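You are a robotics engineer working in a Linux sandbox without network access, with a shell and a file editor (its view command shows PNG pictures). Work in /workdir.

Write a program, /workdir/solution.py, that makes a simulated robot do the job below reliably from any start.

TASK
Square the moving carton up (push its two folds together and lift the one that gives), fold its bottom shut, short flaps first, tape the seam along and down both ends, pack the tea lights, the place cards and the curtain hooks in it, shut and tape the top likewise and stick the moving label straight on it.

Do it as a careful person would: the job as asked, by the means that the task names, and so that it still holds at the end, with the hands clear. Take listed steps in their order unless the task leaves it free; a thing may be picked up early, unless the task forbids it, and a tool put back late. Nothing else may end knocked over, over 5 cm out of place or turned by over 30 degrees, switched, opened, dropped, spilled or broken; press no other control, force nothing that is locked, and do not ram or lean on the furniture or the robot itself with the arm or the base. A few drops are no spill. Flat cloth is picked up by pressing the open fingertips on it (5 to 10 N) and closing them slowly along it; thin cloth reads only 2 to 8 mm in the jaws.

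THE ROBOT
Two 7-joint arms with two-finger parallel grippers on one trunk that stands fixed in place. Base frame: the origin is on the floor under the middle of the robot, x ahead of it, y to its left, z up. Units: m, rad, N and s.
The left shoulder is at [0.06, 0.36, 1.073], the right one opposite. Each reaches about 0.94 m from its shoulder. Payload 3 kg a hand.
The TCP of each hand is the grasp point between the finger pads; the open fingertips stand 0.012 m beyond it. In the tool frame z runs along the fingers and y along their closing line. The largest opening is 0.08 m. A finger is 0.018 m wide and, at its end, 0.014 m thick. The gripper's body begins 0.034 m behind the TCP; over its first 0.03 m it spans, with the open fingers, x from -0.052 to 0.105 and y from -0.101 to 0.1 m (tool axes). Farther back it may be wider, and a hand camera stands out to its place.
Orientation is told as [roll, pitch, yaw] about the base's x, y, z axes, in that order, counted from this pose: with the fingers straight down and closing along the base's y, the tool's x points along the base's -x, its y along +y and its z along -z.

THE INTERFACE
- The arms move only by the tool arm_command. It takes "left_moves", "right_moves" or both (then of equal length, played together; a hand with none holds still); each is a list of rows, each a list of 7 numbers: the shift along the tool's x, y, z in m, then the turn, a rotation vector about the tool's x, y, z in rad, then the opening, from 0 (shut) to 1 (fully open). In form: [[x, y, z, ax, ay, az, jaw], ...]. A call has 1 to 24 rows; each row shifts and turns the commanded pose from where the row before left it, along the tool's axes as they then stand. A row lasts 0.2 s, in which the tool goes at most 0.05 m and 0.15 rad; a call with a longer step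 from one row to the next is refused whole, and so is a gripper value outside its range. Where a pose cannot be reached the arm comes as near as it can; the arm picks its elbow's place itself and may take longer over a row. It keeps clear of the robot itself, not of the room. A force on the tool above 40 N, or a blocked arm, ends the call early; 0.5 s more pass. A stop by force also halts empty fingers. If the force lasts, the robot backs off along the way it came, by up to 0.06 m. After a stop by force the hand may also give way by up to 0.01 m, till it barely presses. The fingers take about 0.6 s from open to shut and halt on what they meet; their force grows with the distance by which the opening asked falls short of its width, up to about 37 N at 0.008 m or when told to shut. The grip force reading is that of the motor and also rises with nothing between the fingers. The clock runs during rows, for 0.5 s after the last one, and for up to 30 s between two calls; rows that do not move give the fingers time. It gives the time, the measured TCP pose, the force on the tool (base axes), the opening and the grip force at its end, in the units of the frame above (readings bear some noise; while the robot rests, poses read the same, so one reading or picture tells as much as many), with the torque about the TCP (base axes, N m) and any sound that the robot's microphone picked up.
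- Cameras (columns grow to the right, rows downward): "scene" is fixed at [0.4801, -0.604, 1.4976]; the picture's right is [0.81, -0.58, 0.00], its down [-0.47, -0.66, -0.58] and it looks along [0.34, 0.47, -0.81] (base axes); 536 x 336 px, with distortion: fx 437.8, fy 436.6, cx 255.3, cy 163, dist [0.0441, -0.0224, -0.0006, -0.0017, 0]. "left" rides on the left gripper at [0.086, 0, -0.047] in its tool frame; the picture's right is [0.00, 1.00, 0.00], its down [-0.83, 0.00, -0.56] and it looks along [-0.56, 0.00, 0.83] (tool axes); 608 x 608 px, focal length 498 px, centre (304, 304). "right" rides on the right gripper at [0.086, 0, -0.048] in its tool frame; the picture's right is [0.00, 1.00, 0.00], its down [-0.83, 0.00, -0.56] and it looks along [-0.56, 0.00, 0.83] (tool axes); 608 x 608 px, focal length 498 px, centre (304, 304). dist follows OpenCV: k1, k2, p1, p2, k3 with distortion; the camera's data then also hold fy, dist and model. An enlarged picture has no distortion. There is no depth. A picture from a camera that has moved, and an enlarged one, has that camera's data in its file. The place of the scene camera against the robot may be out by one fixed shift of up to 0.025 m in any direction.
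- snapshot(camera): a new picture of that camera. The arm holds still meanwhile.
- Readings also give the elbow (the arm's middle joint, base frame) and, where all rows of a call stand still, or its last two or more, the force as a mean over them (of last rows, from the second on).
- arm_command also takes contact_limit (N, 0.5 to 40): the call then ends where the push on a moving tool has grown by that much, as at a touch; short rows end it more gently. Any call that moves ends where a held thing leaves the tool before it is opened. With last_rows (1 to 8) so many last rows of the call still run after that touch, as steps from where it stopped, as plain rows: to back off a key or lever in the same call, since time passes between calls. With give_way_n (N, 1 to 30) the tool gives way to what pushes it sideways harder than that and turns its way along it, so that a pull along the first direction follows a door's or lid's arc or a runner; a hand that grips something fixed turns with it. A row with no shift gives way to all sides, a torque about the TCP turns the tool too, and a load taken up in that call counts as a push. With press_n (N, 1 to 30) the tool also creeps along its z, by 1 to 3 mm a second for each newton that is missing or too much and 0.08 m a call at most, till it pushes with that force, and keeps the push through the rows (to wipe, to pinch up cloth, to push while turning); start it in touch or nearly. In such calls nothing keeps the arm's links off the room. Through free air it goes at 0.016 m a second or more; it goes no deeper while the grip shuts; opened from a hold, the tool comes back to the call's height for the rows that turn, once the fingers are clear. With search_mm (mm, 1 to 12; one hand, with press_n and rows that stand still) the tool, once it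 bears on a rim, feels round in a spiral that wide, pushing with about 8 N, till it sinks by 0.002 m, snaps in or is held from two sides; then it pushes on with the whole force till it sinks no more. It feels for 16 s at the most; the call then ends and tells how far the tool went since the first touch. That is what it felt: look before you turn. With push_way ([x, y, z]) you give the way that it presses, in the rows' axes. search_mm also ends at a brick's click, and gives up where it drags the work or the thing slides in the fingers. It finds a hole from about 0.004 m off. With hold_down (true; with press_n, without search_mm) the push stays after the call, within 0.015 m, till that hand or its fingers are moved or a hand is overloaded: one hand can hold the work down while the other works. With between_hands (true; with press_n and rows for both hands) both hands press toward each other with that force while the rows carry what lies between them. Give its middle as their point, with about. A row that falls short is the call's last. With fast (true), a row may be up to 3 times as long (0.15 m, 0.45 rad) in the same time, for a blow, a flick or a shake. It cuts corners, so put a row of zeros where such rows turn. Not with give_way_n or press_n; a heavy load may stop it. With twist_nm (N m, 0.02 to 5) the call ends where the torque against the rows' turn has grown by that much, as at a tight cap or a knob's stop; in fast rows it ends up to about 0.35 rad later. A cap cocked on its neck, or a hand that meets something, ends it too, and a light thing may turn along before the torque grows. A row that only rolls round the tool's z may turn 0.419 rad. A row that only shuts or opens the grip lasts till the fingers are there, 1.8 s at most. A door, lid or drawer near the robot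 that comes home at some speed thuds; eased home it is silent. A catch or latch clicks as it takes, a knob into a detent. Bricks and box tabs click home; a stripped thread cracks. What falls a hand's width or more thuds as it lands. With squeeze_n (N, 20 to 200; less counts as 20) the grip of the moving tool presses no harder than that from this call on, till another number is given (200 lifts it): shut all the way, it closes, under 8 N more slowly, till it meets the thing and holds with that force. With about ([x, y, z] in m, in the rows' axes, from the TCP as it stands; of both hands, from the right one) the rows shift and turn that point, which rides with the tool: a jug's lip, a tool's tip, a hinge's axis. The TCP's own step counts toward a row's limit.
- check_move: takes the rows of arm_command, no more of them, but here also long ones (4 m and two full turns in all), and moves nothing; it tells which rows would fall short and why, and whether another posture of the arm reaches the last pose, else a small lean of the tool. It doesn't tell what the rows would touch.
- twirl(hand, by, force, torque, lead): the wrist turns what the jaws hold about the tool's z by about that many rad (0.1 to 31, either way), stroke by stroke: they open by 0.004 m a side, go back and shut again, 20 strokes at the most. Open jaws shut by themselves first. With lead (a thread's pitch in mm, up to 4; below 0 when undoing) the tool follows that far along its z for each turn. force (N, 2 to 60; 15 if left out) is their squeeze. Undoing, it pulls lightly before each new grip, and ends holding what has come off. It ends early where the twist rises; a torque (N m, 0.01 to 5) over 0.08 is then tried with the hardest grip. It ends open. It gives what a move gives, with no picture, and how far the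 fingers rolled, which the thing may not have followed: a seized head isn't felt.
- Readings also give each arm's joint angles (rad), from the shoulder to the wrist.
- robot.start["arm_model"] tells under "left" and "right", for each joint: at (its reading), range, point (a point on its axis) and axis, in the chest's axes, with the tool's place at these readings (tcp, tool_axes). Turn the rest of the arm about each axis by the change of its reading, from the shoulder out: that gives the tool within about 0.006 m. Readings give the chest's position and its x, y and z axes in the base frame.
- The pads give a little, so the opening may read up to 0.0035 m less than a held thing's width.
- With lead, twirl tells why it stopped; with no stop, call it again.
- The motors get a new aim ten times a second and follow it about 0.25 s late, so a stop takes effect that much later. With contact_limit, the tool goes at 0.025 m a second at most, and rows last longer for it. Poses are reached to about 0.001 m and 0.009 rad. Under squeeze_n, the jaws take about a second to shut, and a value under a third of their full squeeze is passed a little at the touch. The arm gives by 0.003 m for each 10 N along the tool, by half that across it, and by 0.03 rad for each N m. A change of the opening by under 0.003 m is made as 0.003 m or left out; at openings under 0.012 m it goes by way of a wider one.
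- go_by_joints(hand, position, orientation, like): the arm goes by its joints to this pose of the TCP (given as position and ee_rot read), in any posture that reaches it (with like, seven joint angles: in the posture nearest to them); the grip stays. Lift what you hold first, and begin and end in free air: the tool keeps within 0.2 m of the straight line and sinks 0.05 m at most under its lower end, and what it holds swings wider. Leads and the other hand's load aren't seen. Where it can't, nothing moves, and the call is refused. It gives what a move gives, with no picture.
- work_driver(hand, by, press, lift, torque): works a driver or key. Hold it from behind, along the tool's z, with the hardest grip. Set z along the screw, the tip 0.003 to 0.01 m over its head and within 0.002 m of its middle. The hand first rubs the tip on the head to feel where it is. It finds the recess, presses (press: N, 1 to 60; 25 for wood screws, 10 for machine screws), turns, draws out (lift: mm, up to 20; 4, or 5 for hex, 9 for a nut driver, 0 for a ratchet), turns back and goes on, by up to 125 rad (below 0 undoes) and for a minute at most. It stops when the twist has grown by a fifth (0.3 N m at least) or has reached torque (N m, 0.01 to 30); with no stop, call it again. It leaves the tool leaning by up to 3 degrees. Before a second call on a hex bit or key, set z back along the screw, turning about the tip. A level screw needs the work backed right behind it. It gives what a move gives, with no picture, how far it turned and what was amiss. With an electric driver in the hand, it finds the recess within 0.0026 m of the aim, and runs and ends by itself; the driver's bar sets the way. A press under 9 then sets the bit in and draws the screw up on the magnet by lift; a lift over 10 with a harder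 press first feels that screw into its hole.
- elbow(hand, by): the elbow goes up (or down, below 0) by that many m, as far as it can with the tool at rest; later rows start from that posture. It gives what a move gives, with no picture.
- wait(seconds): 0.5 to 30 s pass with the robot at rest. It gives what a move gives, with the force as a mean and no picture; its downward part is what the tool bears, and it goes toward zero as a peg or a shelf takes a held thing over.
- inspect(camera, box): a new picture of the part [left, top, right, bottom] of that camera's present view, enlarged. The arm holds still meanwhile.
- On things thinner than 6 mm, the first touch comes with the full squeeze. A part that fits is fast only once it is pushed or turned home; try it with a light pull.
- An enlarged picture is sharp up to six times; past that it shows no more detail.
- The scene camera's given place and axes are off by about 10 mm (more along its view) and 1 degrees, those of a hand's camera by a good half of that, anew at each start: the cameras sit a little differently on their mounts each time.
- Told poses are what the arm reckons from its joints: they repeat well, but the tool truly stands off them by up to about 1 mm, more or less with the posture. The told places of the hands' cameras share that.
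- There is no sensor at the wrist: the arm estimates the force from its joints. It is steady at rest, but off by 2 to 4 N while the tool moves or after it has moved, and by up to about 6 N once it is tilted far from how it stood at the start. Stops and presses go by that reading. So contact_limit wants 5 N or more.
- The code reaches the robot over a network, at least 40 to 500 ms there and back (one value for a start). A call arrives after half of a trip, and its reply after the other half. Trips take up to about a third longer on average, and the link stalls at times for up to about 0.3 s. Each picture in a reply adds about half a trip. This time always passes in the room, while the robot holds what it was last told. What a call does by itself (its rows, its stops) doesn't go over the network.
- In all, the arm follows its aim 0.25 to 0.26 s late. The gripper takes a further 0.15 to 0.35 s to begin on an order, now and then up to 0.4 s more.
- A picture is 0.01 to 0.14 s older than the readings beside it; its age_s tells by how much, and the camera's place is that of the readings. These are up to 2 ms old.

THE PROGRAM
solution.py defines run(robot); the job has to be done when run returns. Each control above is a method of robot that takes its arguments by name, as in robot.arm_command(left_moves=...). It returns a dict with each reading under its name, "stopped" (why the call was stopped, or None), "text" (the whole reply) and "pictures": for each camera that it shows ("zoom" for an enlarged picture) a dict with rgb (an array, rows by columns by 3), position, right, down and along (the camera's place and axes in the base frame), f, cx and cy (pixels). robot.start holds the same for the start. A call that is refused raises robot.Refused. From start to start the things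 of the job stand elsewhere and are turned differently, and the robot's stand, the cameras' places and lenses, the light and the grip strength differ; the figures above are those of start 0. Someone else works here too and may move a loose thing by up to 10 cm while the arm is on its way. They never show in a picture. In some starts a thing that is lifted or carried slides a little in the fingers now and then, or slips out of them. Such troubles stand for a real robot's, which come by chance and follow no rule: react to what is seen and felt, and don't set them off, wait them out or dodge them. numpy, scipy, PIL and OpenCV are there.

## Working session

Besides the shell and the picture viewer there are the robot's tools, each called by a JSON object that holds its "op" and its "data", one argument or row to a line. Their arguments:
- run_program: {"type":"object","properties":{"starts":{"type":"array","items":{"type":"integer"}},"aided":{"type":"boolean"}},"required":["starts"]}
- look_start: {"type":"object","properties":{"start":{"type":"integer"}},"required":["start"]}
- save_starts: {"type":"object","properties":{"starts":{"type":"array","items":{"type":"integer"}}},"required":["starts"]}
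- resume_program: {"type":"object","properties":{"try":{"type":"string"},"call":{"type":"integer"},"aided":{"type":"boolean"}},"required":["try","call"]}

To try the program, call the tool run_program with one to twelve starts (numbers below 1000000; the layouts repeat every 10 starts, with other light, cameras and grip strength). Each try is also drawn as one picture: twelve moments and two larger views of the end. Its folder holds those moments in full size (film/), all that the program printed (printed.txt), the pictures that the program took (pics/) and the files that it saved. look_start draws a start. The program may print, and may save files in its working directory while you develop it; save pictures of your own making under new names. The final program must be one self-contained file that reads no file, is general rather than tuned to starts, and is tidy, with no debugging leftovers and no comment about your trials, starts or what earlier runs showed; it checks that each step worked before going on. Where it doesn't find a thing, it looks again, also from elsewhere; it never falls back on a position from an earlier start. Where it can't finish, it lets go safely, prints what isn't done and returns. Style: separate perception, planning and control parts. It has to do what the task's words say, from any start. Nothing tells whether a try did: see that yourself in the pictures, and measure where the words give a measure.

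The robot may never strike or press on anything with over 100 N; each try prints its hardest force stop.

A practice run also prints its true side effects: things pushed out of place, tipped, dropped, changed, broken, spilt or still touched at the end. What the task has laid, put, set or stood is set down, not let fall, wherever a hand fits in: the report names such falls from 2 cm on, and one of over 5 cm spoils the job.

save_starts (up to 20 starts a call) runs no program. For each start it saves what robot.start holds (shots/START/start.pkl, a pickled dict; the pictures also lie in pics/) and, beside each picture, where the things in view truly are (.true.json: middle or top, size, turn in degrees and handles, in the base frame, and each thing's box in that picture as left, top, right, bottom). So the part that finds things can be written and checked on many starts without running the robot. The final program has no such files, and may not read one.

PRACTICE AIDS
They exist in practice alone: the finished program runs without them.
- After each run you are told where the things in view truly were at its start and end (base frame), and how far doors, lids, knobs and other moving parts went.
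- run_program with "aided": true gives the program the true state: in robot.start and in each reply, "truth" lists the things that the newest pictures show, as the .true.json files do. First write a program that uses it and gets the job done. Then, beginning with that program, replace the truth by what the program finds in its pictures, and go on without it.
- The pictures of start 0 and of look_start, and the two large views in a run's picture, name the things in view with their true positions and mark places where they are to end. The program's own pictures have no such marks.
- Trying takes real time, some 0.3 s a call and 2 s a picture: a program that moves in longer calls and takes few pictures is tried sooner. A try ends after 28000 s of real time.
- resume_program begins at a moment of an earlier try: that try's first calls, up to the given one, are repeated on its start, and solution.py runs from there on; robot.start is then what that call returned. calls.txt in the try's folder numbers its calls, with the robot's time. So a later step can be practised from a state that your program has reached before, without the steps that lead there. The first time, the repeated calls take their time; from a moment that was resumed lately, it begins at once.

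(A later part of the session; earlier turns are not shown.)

```bash
cd /workdir && ls dev/src && wc -l dev/src/* && cat dev/src/3_control.py
```

```text
0a_geometry.py
0b_models.py
1a_views.py
1b_finders.py
2_planning.py
3_control.py
4_job.py
  139 dev/src/0a_geometry.py
  129 dev/src/0b_models.py
  265 dev/src/1a_views.py
  260 dev/src/1b_finders.py
  419 dev/src/2_planning.py
  162 dev/src/3_control.py
  621 dev/src/4_job.py
 1995 total
# ---------------------------------------------------------------------------
# Control
# ---------------------------------------------------------------------------

class OutOfReach(Trouble):
    """The robot refused a move."""


class Slipped(Trouble):
    """A held thing left the fingers."""


class Arms:
    """Moves the hands along waypoints and tells when they do not get there."""

    ZERO_AXES = np.diag([-1.0, 1.0, -1.0])
    ROWS_PER_CALL = 24

    def __init__(self, robot):
        self.robot = robot
        self.reply = robot.start
        self.posture = {hand: list(robot.start[hand + '_joint angles']) for hand in HANDS}
        self.aim = {hand: self.pose(hand) for hand in HANDS}
        self.jaw = {hand: min(1.0, self.gap(hand) / OPENING) for hand in HANDS}
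        self.adrift = set()
        self.heard = ''

    def pose(self, hand):
        turn = Rotation.from_euler('xyz', self.reply[hand + '_ee_rot']).as_matrix()
        return frame(self.reply[hand + '_position'], turn @ self.ZERO_AXES)

    def gap(self, hand):
        return self.reply[hand + '_finger_gap']

    def force(self, hand):
        return np.array(self.reply[hand + '_force'], float)

    def _order(self, control, **arguments):
        """Give the robot an order and tell why it was stopped, if it was."""
        try:
            self.reply = control(**arguments)
        except self.robot.Refused as refusal:
            raise OutOfReach(f'the robot refused: {refusal}') from refusal
        self.heard += ' '.join(line for line in self.reply['text'].splitlines() if 'heard' in line)
        return self.reply['stopped']

    def listen(self):
        """The sounds since the last call of this method."""
        heard, self.heard = self.heard, ''
        return heard

    def _rows(self, paths, speed, turn_speed):
        """Rows that lead each hand through its waypoints, the hands keeping in step."""
        rows = {hand: [] for hand in paths}
        for index in range(max(map(len, paths.values()))):
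            legs = {}
            for hand, path in paths.items():
                goal = path[min(index, len(path) - 1)]
                goal, jaw = goal if isinstance(goal, tuple) else (goal, self.jaw[hand])
                legs[hand] = self.aim[hand], goal, self.jaw[hand], jaw
                self.aim[hand], self.jaw[hand] = goal, jaw
            count = max(1, *(int(np.ceil(max(np.divide(apart(*leg[:2]), (speed, turn_speed)))))
                             for leg in legs.values()))
            for hand, (start, goal, first_jaw, jaw) in legs.items():
                step = (place(goal) - place(start)) / count
                turn = turn_between(start, goal) / count
                for row in range(count):
                    axes = between(start, goal, row / count)[:3, :3]
                    opening = first_jaw + (jaw - first_jaw) * (row + 1) / count
                    rows[hand].append([*(step @ axes), *turn, np.clip(opening, 0, 1)])
        return rows

    def move(self, left=None, right=None, speed=0.045, turn_speed=8.0, hold=0, jaws=None, slack=0.005, **options):
        """Follow waypoints, each a pose or (pose, jaw); the speeds are per row.

        With a contact_limit it returns whether a touch ended the move. Any other
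        stop raises Trouble, and so does a hand that falls short, unless the slack is None.
        """
        paths = {hand: path if isinstance(path, list) else [path]
                 for hand, path in zip(HANDS, (left, right)) if path is not None}
        for hand, jaw in (jaws or {}).items():
            self.jaw[hand] = jaw
            paths.setdefault(hand, [self.aim[hand]])
        rows = self._rows(paths, speed, turn_speed)
        for hand in rows:
            rows[hand] = np.array(rows[hand] + [[0] * 6 + [self.jaw[hand]]] * hold, float)
        count = len(next(iter(rows.values())))
        for part in np.array_split(np.arange(count), -(-count // self.ROWS_PER_CALL)):
            moves = {hand + '_moves': rows[hand][part].tolist() for hand in rows}
            stopped = self._order(self.robot.arm_command, **moves, **options)
            if stopped:
                self._settle(rows)
                if 'contact_limit' in options and 'as much as was asked' in stopped:
                    return True
                raise (Slipped if 'left the tool' in stopped else Trouble)(f'the arm stopped: {stopped}')
        if 'press_n' in options:
            self._settle(rows)
        elif slack:
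            for hand in rows:
                self._check_arrival(hand, slack)
        return False

    def _check_arrival(self, hand, slack):
        if hand in self.adrift:
            self.aim[hand] = self.pose(hand)
            self.adrift.remove(hand)
        distance, angle = apart(self.pose(hand), self.aim[hand])
        load = norm(self.force(hand))
        if distance > slack + 0.0008 * load or angle > 600 * slack + 0.4 * load:
            self._settle([hand])
            raise Trouble(f'the {hand} hand fell short by {distance:.3f} m and {angle:.0f} degrees')

    def together(self, grips, **options):
        """Move both hands through waypoints that give a pose for each."""
        self.move(*([grip[hand] for grip in grips] for hand in HANDS), **options)

    def lower(self, **goals):
        """Go the last bit toward a thing, where nothing should be in the way."""
        if self.move(**goals, speed=0.005, contact_limit=8):
            raise Trouble('something is in the way of the hand')

    def require_squeeze(self, least):
        """Make sure that the hands press on something between them."""
        across = unit(place(self.pose('left')) - place(self.pose('right')))
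        if (self.force('left') - self.force('right')) @ across / 2 < least:
            raise Trouble('the hands do not have the carton between them')

    def _settle(self, hands):
        """Go on from where the hands stand; since a load shifts them, do so once more after the next move."""
        for hand in hands:
            self.aim[hand] = self.pose(hand)
            self.adrift.add(hand)

    def trim(self):
        """With both hands at rest in free air, take up what they stand off their aims."""
        self.aim = {hand: self.pose(hand) for hand in HANDS}

    def grip(self, hand, jaw):
        """Open or shut the fingers and tell the gap that they come to."""
        self.move(jaws={hand: jaw}, hold=3)
        return self.gap(hand)

    def swing(self, hand, pose):
        """Go to a pose in free air by the joints, in the arm's usual posture."""
        if np.allclose(pose, self.aim[hand]):
            return
        angles = Rotation.from_matrix(pose[:3, :3] @ self.ZERO_AXES).as_euler('xyz')
        stopped = self._order(self.robot.go_by_joints, hand=hand, position=place(pose).tolist(),
                              orientation=angles.tolist(), like=self.posture[hand])
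        if stopped:
            self._settle([hand])
            raise Trouble(f'the arm stopped: {stopped}')
        self.aim[hand] = pose
        self.adrift.discard(hand)

    def wait(self, seconds):
        self._order(self.robot.wait, seconds=seconds)

    def picture(self, hand):
        return self.robot.snapshot(camera=hand)['pictures'][hand]
```

```bash
cd /workdir && sed -n 1,480p dev/src/4_job.py
```

```text
# ---------------------------------------------------------------------------
# The job
# ---------------------------------------------------------------------------

# Viewpoints (target, azimuth, pitch, distance) that cover the table between them.
SURVEY = [{'left': ((0.76, 0.10, 0.76), 0, 58, 0.52), 'right': ((0.76, -0.42, 0.76), -35, 55, 0.48)},
          {'left': ((0.76, 0.12, 0.76), 40, 55, 0.45), 'right': ((0.78, -0.34, 0.76), 0, 56, 0.55)},
          {'left': ((0.70, 0.13, 0.76), 0, 60, 0.29), 'right': ((0.80, -0.50, 0.76), 0, 60, 0.29)},
          {'left': ((0.74, 0.02, 0.76), -50, 70, 0.46), 'right': ((0.74, -0.25, 0.76), 50, 70, 0.48)},
          {'left': ((0.86, -0.05, 0.80), -20, 45, 0.52), 'right': ((0.86, -0.28, 0.80), 20, 45, 0.52)},
          {'left': ((0.78, -0.05, 0.76), -55, 44, 0.55), 'right': ((0.78, -0.25, 0.76), 55, 44, 0.55)}]
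LOOKOUTS = (55, 47), (35, 55), (70, 55)  # azimuth and pitch
ASIDE = shift(0.45, 0.5, 1.15) @ down(-X)
SAFE_HEIGHT = TABLE + 0.32
SPLAYED = {LEFT: -28, RIGHT: -28}
SHUT = dict.fromkeys(FLAPS, 90)
SETTING_TIME = 20  # s: a fold that is held springs back less
ATTEMPTS = 6


def ensure(condition, complaint):
    if not condition:
        raise Trouble(complaint)


class Job:
    """The steps of the job. Each checks its outcome and can be begun again after a mishap."""

    def __init__(self, robot):
        self.arms = Arms(robot)
        self.mount = {hand: np.eye(4) for hand in HANDS}
        self.scene = self.flat = self.carton = None
        self.work = self.standing_spot = self.gun_home = self.gun_aside = None
        self.gun_grip = GUN_GRIP
        self.taken = {}  # for each hand that holds a thing, the pose at which it can put it back
        self.packed = {}  # the packs in the carton and their sizes as they lie
        self.has_label = False
        self.failures = 0

    def steps(self):
        def closing(side):
            return [(f'fold the far short {side} flap', partial(self.crease, FAR)),
                    (f'fold the near short {side} flap', partial(self.crease, NEAR)),
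                    (f'catch the short {side} flaps under a long one', self.tuck_short_flaps),
                    (f'fold the long {side} flaps', self.fold_long_flaps),
                    (f'tape the {side}', self.tape)]

        return [('look round', self.survey),
                ('make room for the carton', self.make_room),
                ('square the carton up', self.square_up),
                ('bring the carton to the working place', partial(self.keep_at_work, 0.012)),
                *closing('bottom'),
                ('lay the tape gun aside', lambda: self.lay_gun(self.gun_aside)),
                ('turn the carton over', self.turn_over),
                ('spread the long flaps', self.splay),
                *((f'pack the {name}', partial(self.pack, name)) for name in PACK_SIZES),
                *closing('top'),
                ('put the tape gun back', lambda: self.lay_gun(self.gun_home)),
                ('stick the label on', self.label)]

    def do(self):
        steps = self.steps()
        for index, (name, step) in enumerate(steps):
            if not self.persist(name, step):
                self.give_up()
                print('Not done:', '; '.join(name for name, _ in steps[index:]))
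                return
        print('The carton is packed, taped and labelled.')

    def persist(self, name, step):
        """Do a step, going back to a safe start after each mishap; tell whether it worked."""
        self.failures = 0
        while self.failures < ATTEMPTS:
            try:
                if self.failures:
                    self.recover()
                    if self.carton:
                        self.see_carton()
                step()
                return True
            except Trouble as trouble:
                print(f'Could not {name}: {trouble}')
                self.failures += 1
                self.has_label &= not isinstance(trouble, Slipped)
        return False

    def recover(self):
        """Bring both hands clear of everything and put back what they still hold, except for the label."""
        arms = self.arms
        for hand in HANDS:
            with suppress(Trouble):
                if norm(arms.force(hand)) > 15:
                    arms.move(**{hand: frame(0.01 * unit(arms.force(hand))) @ arms.aim[hand]}, speed=0.005, slack=None)
            with suppress(Trouble):
                if hand not in self.taken:
                    arms.grip(hand, np.clip((arms.gap(hand) + 0.016) / OPENING, arms.jaw[hand], 1))
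                    arms.move(**{hand: arms.aim[hand] @ shift(z=-0.025)}, speed=0.01, slack=0.05)
        for hand in HANDS:
            with suppress(Trouble):
                lift = max(SAFE_HEIGHT - arms.aim[hand][2, 3], 0)
                arms.move(**{hand: raised(arms.aim[hand], lift)}, speed=0.02, slack=0.05)
        for hand, pose in list(self.taken.items()):
            with suppress(Trouble):
                if arms.gap(hand) > 0.005:
                    self.set_down(hand, pose)
                elif not self.has_label:
                    del self.taken[hand]

    def give_up(self):
        self.recover()
        for hand, pose in list(self.taken.items()):
            with suppress(Trouble):
                self.set_down(hand, pose)

    # -- looking

    def look(self, *hands, scale=1.0):
        state = {hand: (self.arms.pose(hand), self.arms.gap(hand)) for hand in HANDS}
        return [View(self.arms.picture(hand), hand, state, self.mount[hand], scale) for hand in hands or HANDS]

    def seek(self, finder, target, hands=HANDS):
        """Look for a thing from one lookout after another, till the finder finds it."""
        complaint = 'no lookout is within reach'
        for lookout in LOOKOUTS:
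            try:
                with suppress(OutOfReach):
                    for hand in hands[::-1]:
                        self.arms.swing(hand, vantage(hand, target, *lookout))
                    return finder(self.look(*hands))
            except NotSeen as miss:
                complaint = str(miss)
        raise NotSeen(complaint)

    def at_work(self, finder, hands=HANDS):
        return self.seek(finder, place(self.work) + 0.14 * Z, hands)

    def see_carton(self, flaps=None):
        """Find the carton again, some of its flaps being expected at new angles."""
        self.carton = self.at_work(partial(find_carton, guess=self.carton.folded(flaps or {})))
        return self.carton

    def glance(self, held_flaps):
        """Find the carton's place again with the left camera, while the right hand is at work."""
        found = self.at_work(partial(find_carton, guess=self.carton.folded(held_flaps)), ['left'])
        self.carton = replace(found, upper=self.carton.upper)

    def survey(self):
        views = []
        for spots in SURVEY:
            self.arms.together([{hand: viewpoint(target, azimuth - 5 * SIDE[hand] * self.failures, pitch, distance)
                                 for hand, (target, azimuth, pitch, distance) in spots.items()}], hold=1)
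            views += self.look()
        self.mount, self.scene, self.flat = find_all(views)
        self.work = plan_work_place(self.scene)
        self.standing_spot = plan_standing_spot(self.work, self.scene)

    # -- taking and setting down

    def take(self, hand, name, least, most):
        """Shut the fingers on a thing whose thickness lies between two bounds."""
        ensure(least <= self.arms.grip(hand, 0.0) <= most, f'the fingers missed the {name}')
        self.taken[hand] = self.arms.aim[hand]

    def let_go(self, hand, room=0.02):
        self.arms.grip(hand, min((self.arms.gap(hand) + room) / OPENING, 1))
        del self.taken[hand]

    def set_down(self, hand, pose):
        arms = self.arms
        above = raised(pose, np.clip(arms.aim[hand][2, 3] - pose[2, 3], 0.02, 0.26))
        way = turning_way(hand, arms.aim[hand], above) if arms.aim[hand][2, 2] < -0.7 else [above]
        arms.move(**{hand: [*way, raised(pose, 0.02)]}, speed=0.025, turn_speed=6)
        arms.move(**{hand: raised(pose, -0.002)}, speed=0.005, hold=1, contact_limit=10)
        self.let_go(hand)
        arms.move(**{hand: raised(pose, 0.2)}, slack=0.02)

    # -- squaring up

    def see_flat(self):
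        self.flat = self.seek(lambda views: find(views, 'flat carton', self.flat, 0.12, 20), place(self.flat))

    def drag_flat(self, goal):
        arms, press = self.arms, shift(z=0.014) @ down(-X)
        arms.swing('right', raised(self.flat @ press, 0.15))
        arms.move(right=raised(self.flat @ press, 0.02), jaws={'right': 1.0})
        arms.move(right=self.flat @ press, speed=0.005, hold=6, press_n=8)
        held = inv(self.flat) @ arms.aim['right']
        arms.move(right=goal @ held, speed=0.008, turn_speed=2.5, press_n=8)
        arms.move(right=raised(arms.aim['right'], 0.15), speed=0.02)
        self.flat = goal

    def make_room(self):
        """Slide the gun aside and the flat carton to where both hands get at its folds."""
        self.see_flat()
        goal = plan_flat_place(self.flat, self.scene)
        self.gun_aside = plan_gun_place(self.scene, [self.flat, goal], self.standing_spot, self.work)
        if apart(self.gun_aside, self.scene.gun)[0] > 0.005:
            self.lay_gun(self.gun_aside, 0.004)
            self.see_flat()
        for _ in range(3):
            if min(flat_margins(self.flat, self.scene)) > -0.007:
                return
            self.drag_flat(goal)
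            self.see_flat()
        ensure(min(flat_margins(self.flat, self.scene)) > -0.012, 'the hands would not get at the folds')

    def pinch_flat(self):
        """Push the two folds together and lift the one that gives."""
        arms, flat, wide = self.arms, self.flat, FLAT_WIDTH + 0.011
        for hand, pose in flat_grip(flat, wide + 0.01, height=0.14).items():
            arms.swing(hand, pose)
        arms.together([flat_grip(flat, wide, height=0.016)], speed=0.03, jaws={'left': 0.6, 'right': 0.0}, hold=3)
        arms.trim()
        found = find(self.look(scale=0.5), 'flat carton', flat, 0.01, 3, least=0.28)
        ensure(abs(apply(inv(flat), place(found))[1]) < 0.007, 'it has been moved')
        arms.lower(**flat_grip(flat, wide))
        arms.together([flat_grip(flat, SQUEEZED)], speed=0.003)
        arms.require_squeeze(7)
        arms.together([flat_grip(flat, PINCHED, lift=0.085)], speed=0.003)

    def open_and_stand(self):
        """Open the pinched carton past square, lift it, roll it onto its flaps and set it down."""
        arms, flat, spot = self.arms, self.flat, self.standing_spot
        path = [rocking_grip(flat, *station) for station in OPENING_STATIONS]
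        for part in (path[:5], path[5:8], path[8:]):
            arms.together(part, speed=0.008, turn_speed=3, hold=1)
        arms.require_squeeze(5)
        firm = diagonal(OVERFOLD) - FIRM
        middle = flat @ shift(y=np.mean([apply(inv(flat), place(pose))[1] for pose in path[-1].values()]))
        arms.together([level_grip(middle, 0.2, firm, 0)], speed=0.008, turn_speed=3)
        arms.together([level_grip(spot, ROLLING_HEIGHT, firm, 0)], speed=0.015, turn_speed=4)
        arms.together([level_grip(spot, ROLLING_HEIGHT, firm, roll) for roll in span(10, 90, 10)], turn_speed=5)
        arms.together([level_grip(spot, STANDING + 0.003, firm)], speed=0.012, hold=2)
        self.carton = Carton(spot @ shift(z=STANDING) @ rz(51), corner=100)
        arms.together([level_grip(spot, STANDING + 0.001, RELEASED)], speed=0.008, hold=2)
        arms.together([level_grip(spot, STANDING + 0.06, RELEASED + 0.01),
                       level_grip(spot, STANDING + 0.2, RELEASED + 0.03, 60)], slack=0.05)

    def square_up(self):
        if self.carton is None:
            if self.failures:
                self.make_room()
            self.pinch_flat()
            self.open_and_stand()
        ensure(abs(self.see_carton().corner - 90) < 20, 'it does not stay square')

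    def keep_at_work(self, slack):
        """If the carton stands off the working place, slide it there by its right flap."""
        arms = self.arms
        goal = raised(self.work, self.carton.pose[2, 3] - TABLE)
        for slides_left in (3, 2, 1, 0):
            carton = self.carton
            distance, angle = apart(carton.pose, goal)
            if distance < slack and angle < 300 * slack:
                return
            ensure(slides_left, 'the carton does not stay at the working place')
            grip = carton.flap_box(RIGHT).pose @ shift(z=0.015) @ down(-X)
            arms.move(right=[grip @ shift(z=-0.09), grip], jaws={'right': 0.5})
            arms.grip('right', 0.0)
            held = inv(carton.pose) @ grip
            arms.move(right=[between(carton.pose, goal, share) @ held for share in span(0, 1, 0.15)],
                      speed=0.015, turn_speed=4.5, hold=2)
            self.carton = replace(carton, pose=goal)
            arms.grip('right', 0.5)
            arms.move(right=arms.aim['right'] @ shift(z=-0.1))
            self.see_carton()

    # -- flaps

    def crease(self, flap):
        approach, arc = crease_path(self.carton, flap)
        self.arms.move(right=approach, jaws={'right': 0.0})
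        self.arms.move(right=arc, speed=0.008)
        self.arms.wait(SETTING_TIME)
        self.arms.move(right=raised(arc[-1], 0.15), speed=0.025)
        ensure(self.see_carton({flap: 59}).upper[flap] > 45, 'it stands up again')

    def tuck_short_flaps(self):
        """Hold the short flaps down and catch them under the left long flap."""
        self.keep_at_work(0.025)
        arms, face = self.arms, self.carton.face
        arms.move(right=[short_flap_hold(face, 0.15), short_flap_hold(face, 0.06)], jaws={'right': 1.0})
        arms.move(right=short_flap_hold(face), speed=0.008, hold=2)
        self.glance({NEAR: 90, FAR: 90})
        face = self.carton.face
        approach = beside_long_flap(face, 'left')
        push = [long_flap_push(face, 'left', angle) for angle in span(self.carton.upper[LEFT] - 10, 75, 5)]
        arms.move(left=approach, jaws={'left': 0.0})
        arms.move(left=push, speed=0.008)
        arms.wait(SETTING_TIME)
        arms.move(left=[long_flap_push(face, 'left', angle) for angle in (45, 20)] + approach[::-1], speed=0.02)
        arms.move(right=[fingertips(face, 0, -0.015, 0.03, -27), fingertips(face, 0, -0.025, 0.15, -27)], speed=0.02)
        ensure(self.see_carton({NEAR: 86, FAR: 86, LEFT: 38}).upper[LEFT] > 25, 'the long flap stands up again')

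    def fold_long_flaps(self):
        """Press the left long flap flat, which holds the carton, and push the right one over."""
        if self.carton.upper[RIGHT] < 20:
            self.keep_at_work(0.02)
        arms, face, (left, right) = self.arms, self.carton.face, self.carton.upper[LEFT:]
        above = [raised(long_flap_press(face, left, 0.03), 0.08), long_flap_press(face, left, 0.015)]
        press = [long_flap_press(face, angle) for angle in span(left, 90, 5)]
        arms.move(left=above, jaws={'left': 0.6})
        arms.move(left=press + [long_flap_press(face, 90, -0.0025)], speed=0.006, hold=2)
        face = face @ shift(-0.02)
        approach = beside_long_flap(face, 'right')
        arms.move(right=approach, jaws={'right': 0.0})
        arms.move(right=[long_flap_push(face, 'right', angle) for angle in span(right - 10, 88, 5)], speed=0.008)
        arms.wait(SETTING_TIME)
        arms.move(right=[long_flap_push(face, 'right', angle) for angle in (60, 45, 25)] + approach[::-1], speed=0.02)
        arms.move(left=press[::-2] + above[::-1], speed=0.015)
        ensure(min(self.see_carton({LEFT: 50, RIGHT: 50}).upper[LEFT:]) > 40, 'they stand up again')

    # -- the tape gun

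    def see_gun(self):
        """Look at the gun from close by, after searching the table if it is not where it was."""
        def close_up():
            gun = self.scene.gun
            self.arms.swing('right', viewpoint(apply(gun, (-0.05, -0.13, 0)), heading(gun) + 90, 58, 0.36))
            return find(self.look('right'), 'tape gun', gun, 0.12, 30)

        self.arms.grip('right', 0.8)
        try:
            self.scene.gun = close_up()
        except NotSeen:
            hub = apply(self.scene.gun, (*ROLL_CENTRE, 0))
            self.scene.gun = self.seek(lambda views: find_stray_gun(views, hub), hub, ['right'])
            self.scene.gun = close_up()

    def take_gun(self):
        arms, grip = self.arms, self.scene.gun @ GUN_GRIP
        arms.move(right=[raised(grip, 0.15), raised(grip, 0.05)])
        arms.lower(right=grip)
        self.take('right', 'tape gun', 0.019, 0.025)
        self.gun_grip = GUN_GRIP
        if self.gun_home is None:
            self.gun_home = self.scene.gun
        arms.move(right=raised(grip, 0.02), speed=0.005)

    def lay_gun(self, goal, slack=0.02):
        """Lay the gun down at a place, from the hand or from where it lies."""
        def lies_within(limit):
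            self.see_gun()
            distance, angle = apart(self.scene.gun @ GUN_GRIP, goal @ GUN_GRIP)
            return distance < limit and angle < 10

        if 'right' not in self.taken:
            if lies_within(slack):
                return
            self.take_gun()
        self.scene.gun = goal
        self.set_down('right', goal @ self.gun_grip)
        ensure(lies_within(0.02), 'it does not lie in its place')

    def gun(self, *station):
        return gun_at(self.carton.face, *station) @ self.gun_grip

    def check_gun_grip(self):
        """Look from the left at how the gun sits in the right hand, and allow for it."""
        arms = self.arms
        arms.grip('left', 1.0)
        arms.swing('left', viewpoint(apply(self.carton.face, (0.08, 0, 0.11)), -42, 29, 0.42))
        self.gun_grip = inv(find_held_gun(self.look('left'), arms.pose('right') @ inv(GUN_GRIP))) @ arms.pose('right')
        self.taken['right'] = self.scene.gun @ self.gun_grip
        distance, angle = apart(self.gun_grip, GUN_GRIP)
        ensure(distance < 0.015 and angle < 12, 'the gun has slid too far in the fingers')

    # -- taping

    def roller(self):
        """Where the gun's roller is aimed, over the carton's face."""
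        return apply(inv(self.carton.face), place(self.arms.aim['right'] @ inv(self.gun_grip)))

    def press_gun(self, station, way, push, hold=2):
        """Roll the gun to a station while pressing it one way, along which it keeps its present depth."""
        start, goal = self.arms.aim['right'] @ inv(self.gun_grip), gun_at(self.carton.face, *station)
        way = self.carton.pose[:3, :3] @ way
        goal = shift(*way * ((place(start) - place(goal)) @ way)) @ goal
        path = [between(start, goal, share) @ self.gun_grip for share in (0.25, 0.5, 0.75, 1)]
        self.arms.move(right=path, speed=0.004, turn_speed=2, hold=hold, press_n=push,
                       push_way=(way @ path[1][:3, :3]).tolist())
        return self.arms.listen()

    def draw_gun(self, *stations):
        self.arms.move(right=[self.gun(*station) for station in stations], speed=0.004, hold=1, slack=None)
        return self.arms.listen()

    def start_tape(self):
        """While the left hand holds the long flaps shut, roll the tape up the far end and onto the seam."""
        arms, face = self.arms, self.carton.face
        first = min(*self.carton.upper[LEFT:], 42)
        arms.move(left=[shift(y=0.08) @ long_flap_hold(face, first, 0.07)[0], long_flap_hold(face, first, 0.05),
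                        long_flap_hold(face, first, 0.012)])
        arms.move(left=[long_flap_hold(face, angle) for angle in span(first, 90, 8)] + [long_flap_hold(face, 90, -0.008)],
                  speed=0.005, hold=2)
        arms.move(right=[self.gun(*station) for station in TAPE_APPROACH], speed=0.02)
        self.draw_gun(TAPE_START)
        sounds = [self.draw_gun((x - 0.003 * self.failures, height, slant)) for x, height, slant in TAPE_FAR_END]
        sounds += [self.draw_gun(*TAPE_FAR_EDGE), self.press_gun(TAPE_REST, -Z, 3)]
        arms.move(left=[long_flap_hold(face, 90, 0.05), shift(y=0.1) @ long_flap_hold(face, 90, 0.12)[0]], speed=0.03)
        return sounds

    def finish_tape(self):
        """While the left hand holds the carton, roll the tape along the seam and down the near end, and part it."""
        arms, face = self.arms, self.carton.face
        arms.move(left=[shift(y=0.08) @ side_hold(face, 0.1), side_hold(face, 0.02)], jaws={'left': 1.0})
        arms.move(left=side_hold(face, -0.004), speed=0.005, hold=2)
        sounds = [self.press_gun(station, -Z, 3) for station in TAPE_SEAM]
        tipped = (TOP - 0.003 - self.roller()[2]) / cos(LOW)
        self.gun_grip = shift(tipped) @ self.gun_grip
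        over_edge = self.press_gun(TAPE_NEAR_EDGE[0], -Z, 3) + self.draw_gun(TAPE_NEAR_EDGE[1])
        over_edge += self.press_gun(TAPE_NEAR_EDGE[1], X, max(5 - arms.force('right') @ face[:3, 0], 1), hold=6)
        wall = self.roller()[0] + 0.004 + 0.001 * self.failures
        sounds += [over_edge + self.draw_gun((wall, -0.01, LOW), (wall, -0.032, LOW)), self.draw_gun((wall, LEG, LOW))]
        arms.move(right=[self.gun(*station) for station in TAPE_PARTING], speed=0.012, hold=2)
        ensure('snap' in arms.listen(), 'the tape did not part')
        arms.move(left=[side_hold(face, 0.03), shift(y=0.08) @ side_hold(face, 0.1)])
        return sounds

    def tape(self):
        """The tape rips off the roll wherever it sticks, and snaps where the strip ends."""
        arms = self.arms
        self.see_gun()
        self.take_gun()
        arms.move(right=raised(arms.aim['right'], 0.18), speed=0.025)
        arms.move(right=[shift(y=-0.15) @ self.gun(0.08, 0.12, 40), self.gun(END + 0.012, 0.08, 75),
                         self.gun(END + 0.012, 0.08, UPRIGHT)], speed=0.03, turn_speed=6, hold=1)
        self.check_gun_grip()
        self.glance({})
        sounds = self.start_tape()
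        with suppress(NotSeen):
            self.glance(SHUT)
        sounds += self.finish_tape()
        self.carton = self.carton.folded(SHUT)
        arms.move(right=shift(y=-0.2) @ self.gun(0.0, 0.08, 40), speed=0.03, slack=0.02)
        arms.swing('right', raised(arms.aim['right'], 0.02))
        ensure(all('rip' in heard and 'snap' not in heard for heard in sounds), 'the strip did not stick all the way')
        self.glance({})
        self.at_work(lambda views: find(views, 'tape', self.carton.top, 0.012, 2), ['left'])

    # -- turning over

    def roll_twice(self):
        """Two quarter turns between both hands; the carton rests on its end in between."""
        arms, work, tight = self.arms, self.work, -0.006
        ground = self.carton.pose @ shift(z=-STANDING)
        arms.together([wall_grip(ground, 0, *offsets) for offsets in ((0.1, 0.04), (0, 0.03), (0, 0.008))],
                      jaws=dict.fromkeys(HANDS, 0.5))
        arms.together([wall_grip(ground, 0, 0, tight)], speed=0.005, hold=2)
        arms.require_squeeze(7)
        arms.together([wall_grip(ground, 0, 0.012, tight), wall_grip(work, 0, 0.012, tight)], speed=0.01)
        arms.together([wall_grip(work, roll, 0.012, tight) for roll in span(10, 90, 10)] + [wall_grip(work, 90, 0, tight)],
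                      speed=0.01, turn_speed=6, hold=2)
        arms.together([wall_grip(work, 90, 0, 0.012)], speed=0.01)
        arms.together([wall_grip(work, 90, 0, 0.012, True)])
        arms.together([wall_grip(work, 90, 0, tight, True)], speed=0.005, hold=2)
        arms.require_squeeze(7)
        arms.together([wall_grip(work, roll, 0.012, tight, True) for roll in span(90, 180, 10)], speed=0.01, turn_speed=6)
        self.carton = Carton(work @ shift(z=CLOSED), self.carton.corner, lower=self.carton.upper)
        arms.together([wall_grip(work, 180, 0, tight, True)], speed=0.005, hold=2)
        arms.together([wall_grip(work, 180, 0, 0.02, True)], speed=0.01)
        arms.together([wall_grip(work, 180, 0.18, 0.04, True)])

    def turn_over(self):
        if not any(self.see_carton().lower):
            self.roll_twice()
            self.see_carton()

    # -- packing

    def splay(self):
        """Bend the long flaps outward, so that the hand fits into the carton."""
        self.bring_near('tea lights')
        arms, face = self.arms, self.see_carton().face
        arms.together([splay_grip(face, *spot) for spot in ((0.1, 0.16), (0.055, 0.11), (0.055, 0.06))],
                      jaws=dict.fromkeys(HANDS, 0.0))
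        arms.together([splay_grip(face, *spot) for spot in ((0.08, 0.06), (0.10, 0.056), (0.115, 0.048), (0.128, 0.036))],
                      speed=0.01, hold=2)
        arms.together([splay_grip(face, 0.10, 0.06), splay_grip(face, 0.10, 0.16)], speed=0.02)
        ensure(max(self.see_carton(SPLAYED).upper[LEFT:]) < -15, 'they spring back')
```

```bash
cd /workdir && sed -n 480,640p dev/src/4_job.py
```

```text
        ensure(max(self.see_carton(SPLAYED).upper[LEFT:]) < -15, 'they spring back')

    def see_packs(self, wanted):
        """Find the wanted pack again, and the others as far as they show."""
        packs, board, others = self.scene.packs, self.scene.board, [feeder_box(self.scene.label), *self.carton.boxes()]

        def near_their_places(views):
            for name in packs.keys() - {wanted}:
                with suppress(NotSeen):
                    packs[name] = find_pack(views, name, packs[name], 0.12, 90, others)
            return find_pack(views, wanted, packs[wanted], 0.12, 90, others)

        middle = apply(board.pose, (-0.09, 0, 0))
        try:
            packs[wanted] = self.seek(near_their_places, middle, ['left'])
        except NotSeen:
            middle = (middle + place(self.work)) / 2
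            packs[wanted] = self.seek(lambda views: find_stray_pack(views, wanted, middle, board, others), middle)

    def grasp_for(self, hand, name, carton=None):
        obstacles = self.scene.obstacles(without=name) + (carton or self.carton).boxes()
        if hand == 'right':
            return plan_grasp(hand, self.scene.packs[name], obstacles, (PACK_LEAN,))
        return plan_grasp(hand, self.scene.packs[name], obstacles, (0, 15, -15, 25, -25), (0, 8, -8))

    def pick(self, hand, name):
        """Take a pack, after a look from close above, and make sure that it sits in the middle of the grip."""
        def grasp():
            pose = self.grasp_for(hand, name)
            ensure(pose is not None, f'the {hand} hand cannot get at the {name}')
            return pose

        arms, pose = self.arms, grasp()
        if hand == 'right':
            arms.swing('left', ASIDE)
        else:
            arms.swing('right', vantage('right', place(self.work) + 0.14 * Z, *LOOKOUTS[0]))
        arms.swing(hand, raised(pose, 0.22))
        arms.move(**{hand: raised(pose, 0.085)}, jaws={hand: 1.0}, hold=1)
        pack = self.scene.packs[name] = find_pack(self.look(hand, scale=0.4), name, self.scene.packs[name], 0.06, 45, ())
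        pose, width = grasp(), pack.size[1]
        arms.move(**{hand: (raised(pose, 0.04), (width + 0.02) / OPENING)}, speed=0.015)
        arms.lower(**{hand: pose})
        self.take(hand, name, width - 0.004, width + 0.003)
        held = find_gripped_pack(self.look(hand, scale=0.25), name, pack)
        ensure(abs(apply(inv(pack.pose), place(held))[0]) < 0.012, f'the {name} are off the middle of the grip')

    def bring_near(self, name):
        """If the right hand cannot take a pack from beside the spread flaps, put it where it can."""
        self.see_packs(name)
        splayed = self.carton.folded(SPLAYED)
        if self.grasp_for('right', name, splayed) is not None:
            return
        hand = 'left' if self.grasp_for('left', name) is not None else 'right'
        self.pick(hand, name)
        pack, grasp = self.scene.packs[name], self.taken[hand]
        goal = plan_relay(hand, pack, grasp, self.scene.board, self.scene.obstacles(without=name)[1:] + splayed.boxes())
        self.arms.move(**{hand: raised(grasp, 0.11)}, speed=0.025)
        self.set_down(hand, goal.pose @ inv(pack.pose) @ grasp)
        self.scene.packs[name] = goal

    def stow(self, name, under):
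        arms, size = self.arms, self.scene.packs[name].size
        path = stow_path(self.carton, size, under)
        above = raised(self.taken['right'], path[0][2, 3] - self.taken['right'][2, 3])
        arms.move(right=[above, *turning_way('right', above, path[0])], speed=0.03, turn_speed=6)
        arms.move(right=path[1:], speed=0.01, turn_speed=4.5, hold=1)
        self.let_go('right', 0.009)
        arms.move(right=[path[-1] @ shift(z=-0.018), *path[-3::-1]], speed=0.015, turn_speed=6)

    def lies_inside(self, name, under):
        """Whether the pack shows in the carton, at its near end or on the pile in its middle."""
        size = self.scene.packs[name].size
        spot = shift(-0.065 if under is None else 0, 0, PLY / 2 - SHORT_HINGE + (under or 0) + size[2] / 2)
        guess = Box(self.carton.pose @ spot @ rz(90), size)
        with suppress(NotSeen):
            return bool(self.at_work(lambda views: find_pack(views, name, guess, 0.07, 90, self.carton.boxes())))
        return False

    def pack(self, name):
        """The first pack goes to the near end; the others are piled up in the middle, where the hand fits."""
        under = sum(size[2] - 0.002 for size in list(self.packed.values())[1:]) if self.packed else None
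        if not (self.failures and self.lies_inside(name, under)):
            self.bring_near(name)
            self.pick('right', name)
            self.stow(name, under)
            self.see_carton()
            ensure(self.lies_inside(name, under), 'they do not show in the carton')
        self.packed[name] = self.scene.packs.pop(name).size

    # -- labelling

    def peel_label(self):
        arms = self.arms
        arms.move(left=viewpoint(place(self.scene.label), -20 - 10 * self.failures, 46, 0.3), jaws={'left': 1.0}, hold=1)
        self.scene.label = find(self.look('left', scale=0.7), 'label', self.scene.label, 0.1, 25)
        end = self.scene.label @ shift(-LABEL_SIZE[0] / 2)
        arms.move(left=[label_grip(end, -0.025, 0.1), label_grip(end, -0.025, 0)], jaws={'left': 0.35})
        arms.move(left=label_grip(end, 0.011, 0), speed=0.01)
        arms.move(left=(label_grip(end, 0.011, 0.006), 0.0), speed=0.002)
        self.take('left', 'label', 0.0001, 0.012)
        self.has_label = True
        arms.move(left=label_grip(end, 0.068, 0.115, 48), speed=0.005)
        arms.move(left=label_grip(end, 0.0, 0.2), speed=0.025)

    def lay_label(self, surface):
        """Lay the label's free end down, pin it with the right hand and let the other end go."""
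        arms = self.arms
        arms.move(left=[label_grip(surface, 0.006, 0.14), label_grip(surface, 0.006, 0.095)], speed=0.025, hold=2)
        arms.swing('right', label_dab(surface @ shift(y=-0.2), 0.05, 0.1))
        arms.move(left=[label_grip(surface, *spot) for spot in LABEL_LAYING], speed=0.005, hold=2)
        arms.move(right=[label_dab(surface, 0.05, 0.05), label_dab(surface, 0.03, 0.01)], jaws={'right': 0.4}, speed=0.03)
        arms.move(right=label_dab(surface, 0.03, -0.004), speed=0.004, hold=2)
        del self.taken['left']
        self.has_label = False
        arms.move(left=[(label_grip(surface, -0.037, 0.026), 0.1), (label_grip(surface, -0.036, 0.03), 0.2)],
                  speed=0.005, hold=3)
        arms.move(left=label_grip(surface, -0.065, 0.03), speed=0.003)
        arms.move(left=[shift(y=0.15) @ label_grip(surface, -0.065, 0.04), shift(y=0.22) @ label_grip(surface, -0.065, 0.14)],
                  speed=0.03)
        arms.swing('left', ASIDE)

    def press_label(self, surface):
        arms = self.arms
        for x in (0.045, 0.015, -0.015, -0.045):
            arms.move(right=[raised(arms.aim['right'], 0.012), label_dab(surface, x, 0.008)], speed=0.015)
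            arms.move(right=label_dab(surface, x, -0.004), speed=0.004, hold=1)
        arms.move(right=raised(arms.aim['right'], 0.15))

    def label(self):
        surface = self.see_carton().top @ shift(y=0.04)
        if not self.has_label:
            self.peel_label()
        self.lay_label(surface)
        self.press_label(surface)
        stuck = self.at_work(lambda views: find(views, 'label', surface, 0.04, 20))
        if apart(stuck, surface)[1] > 5:
            print('The label is not quite straight.')


def run(robot):
    Job(robot).do()
```

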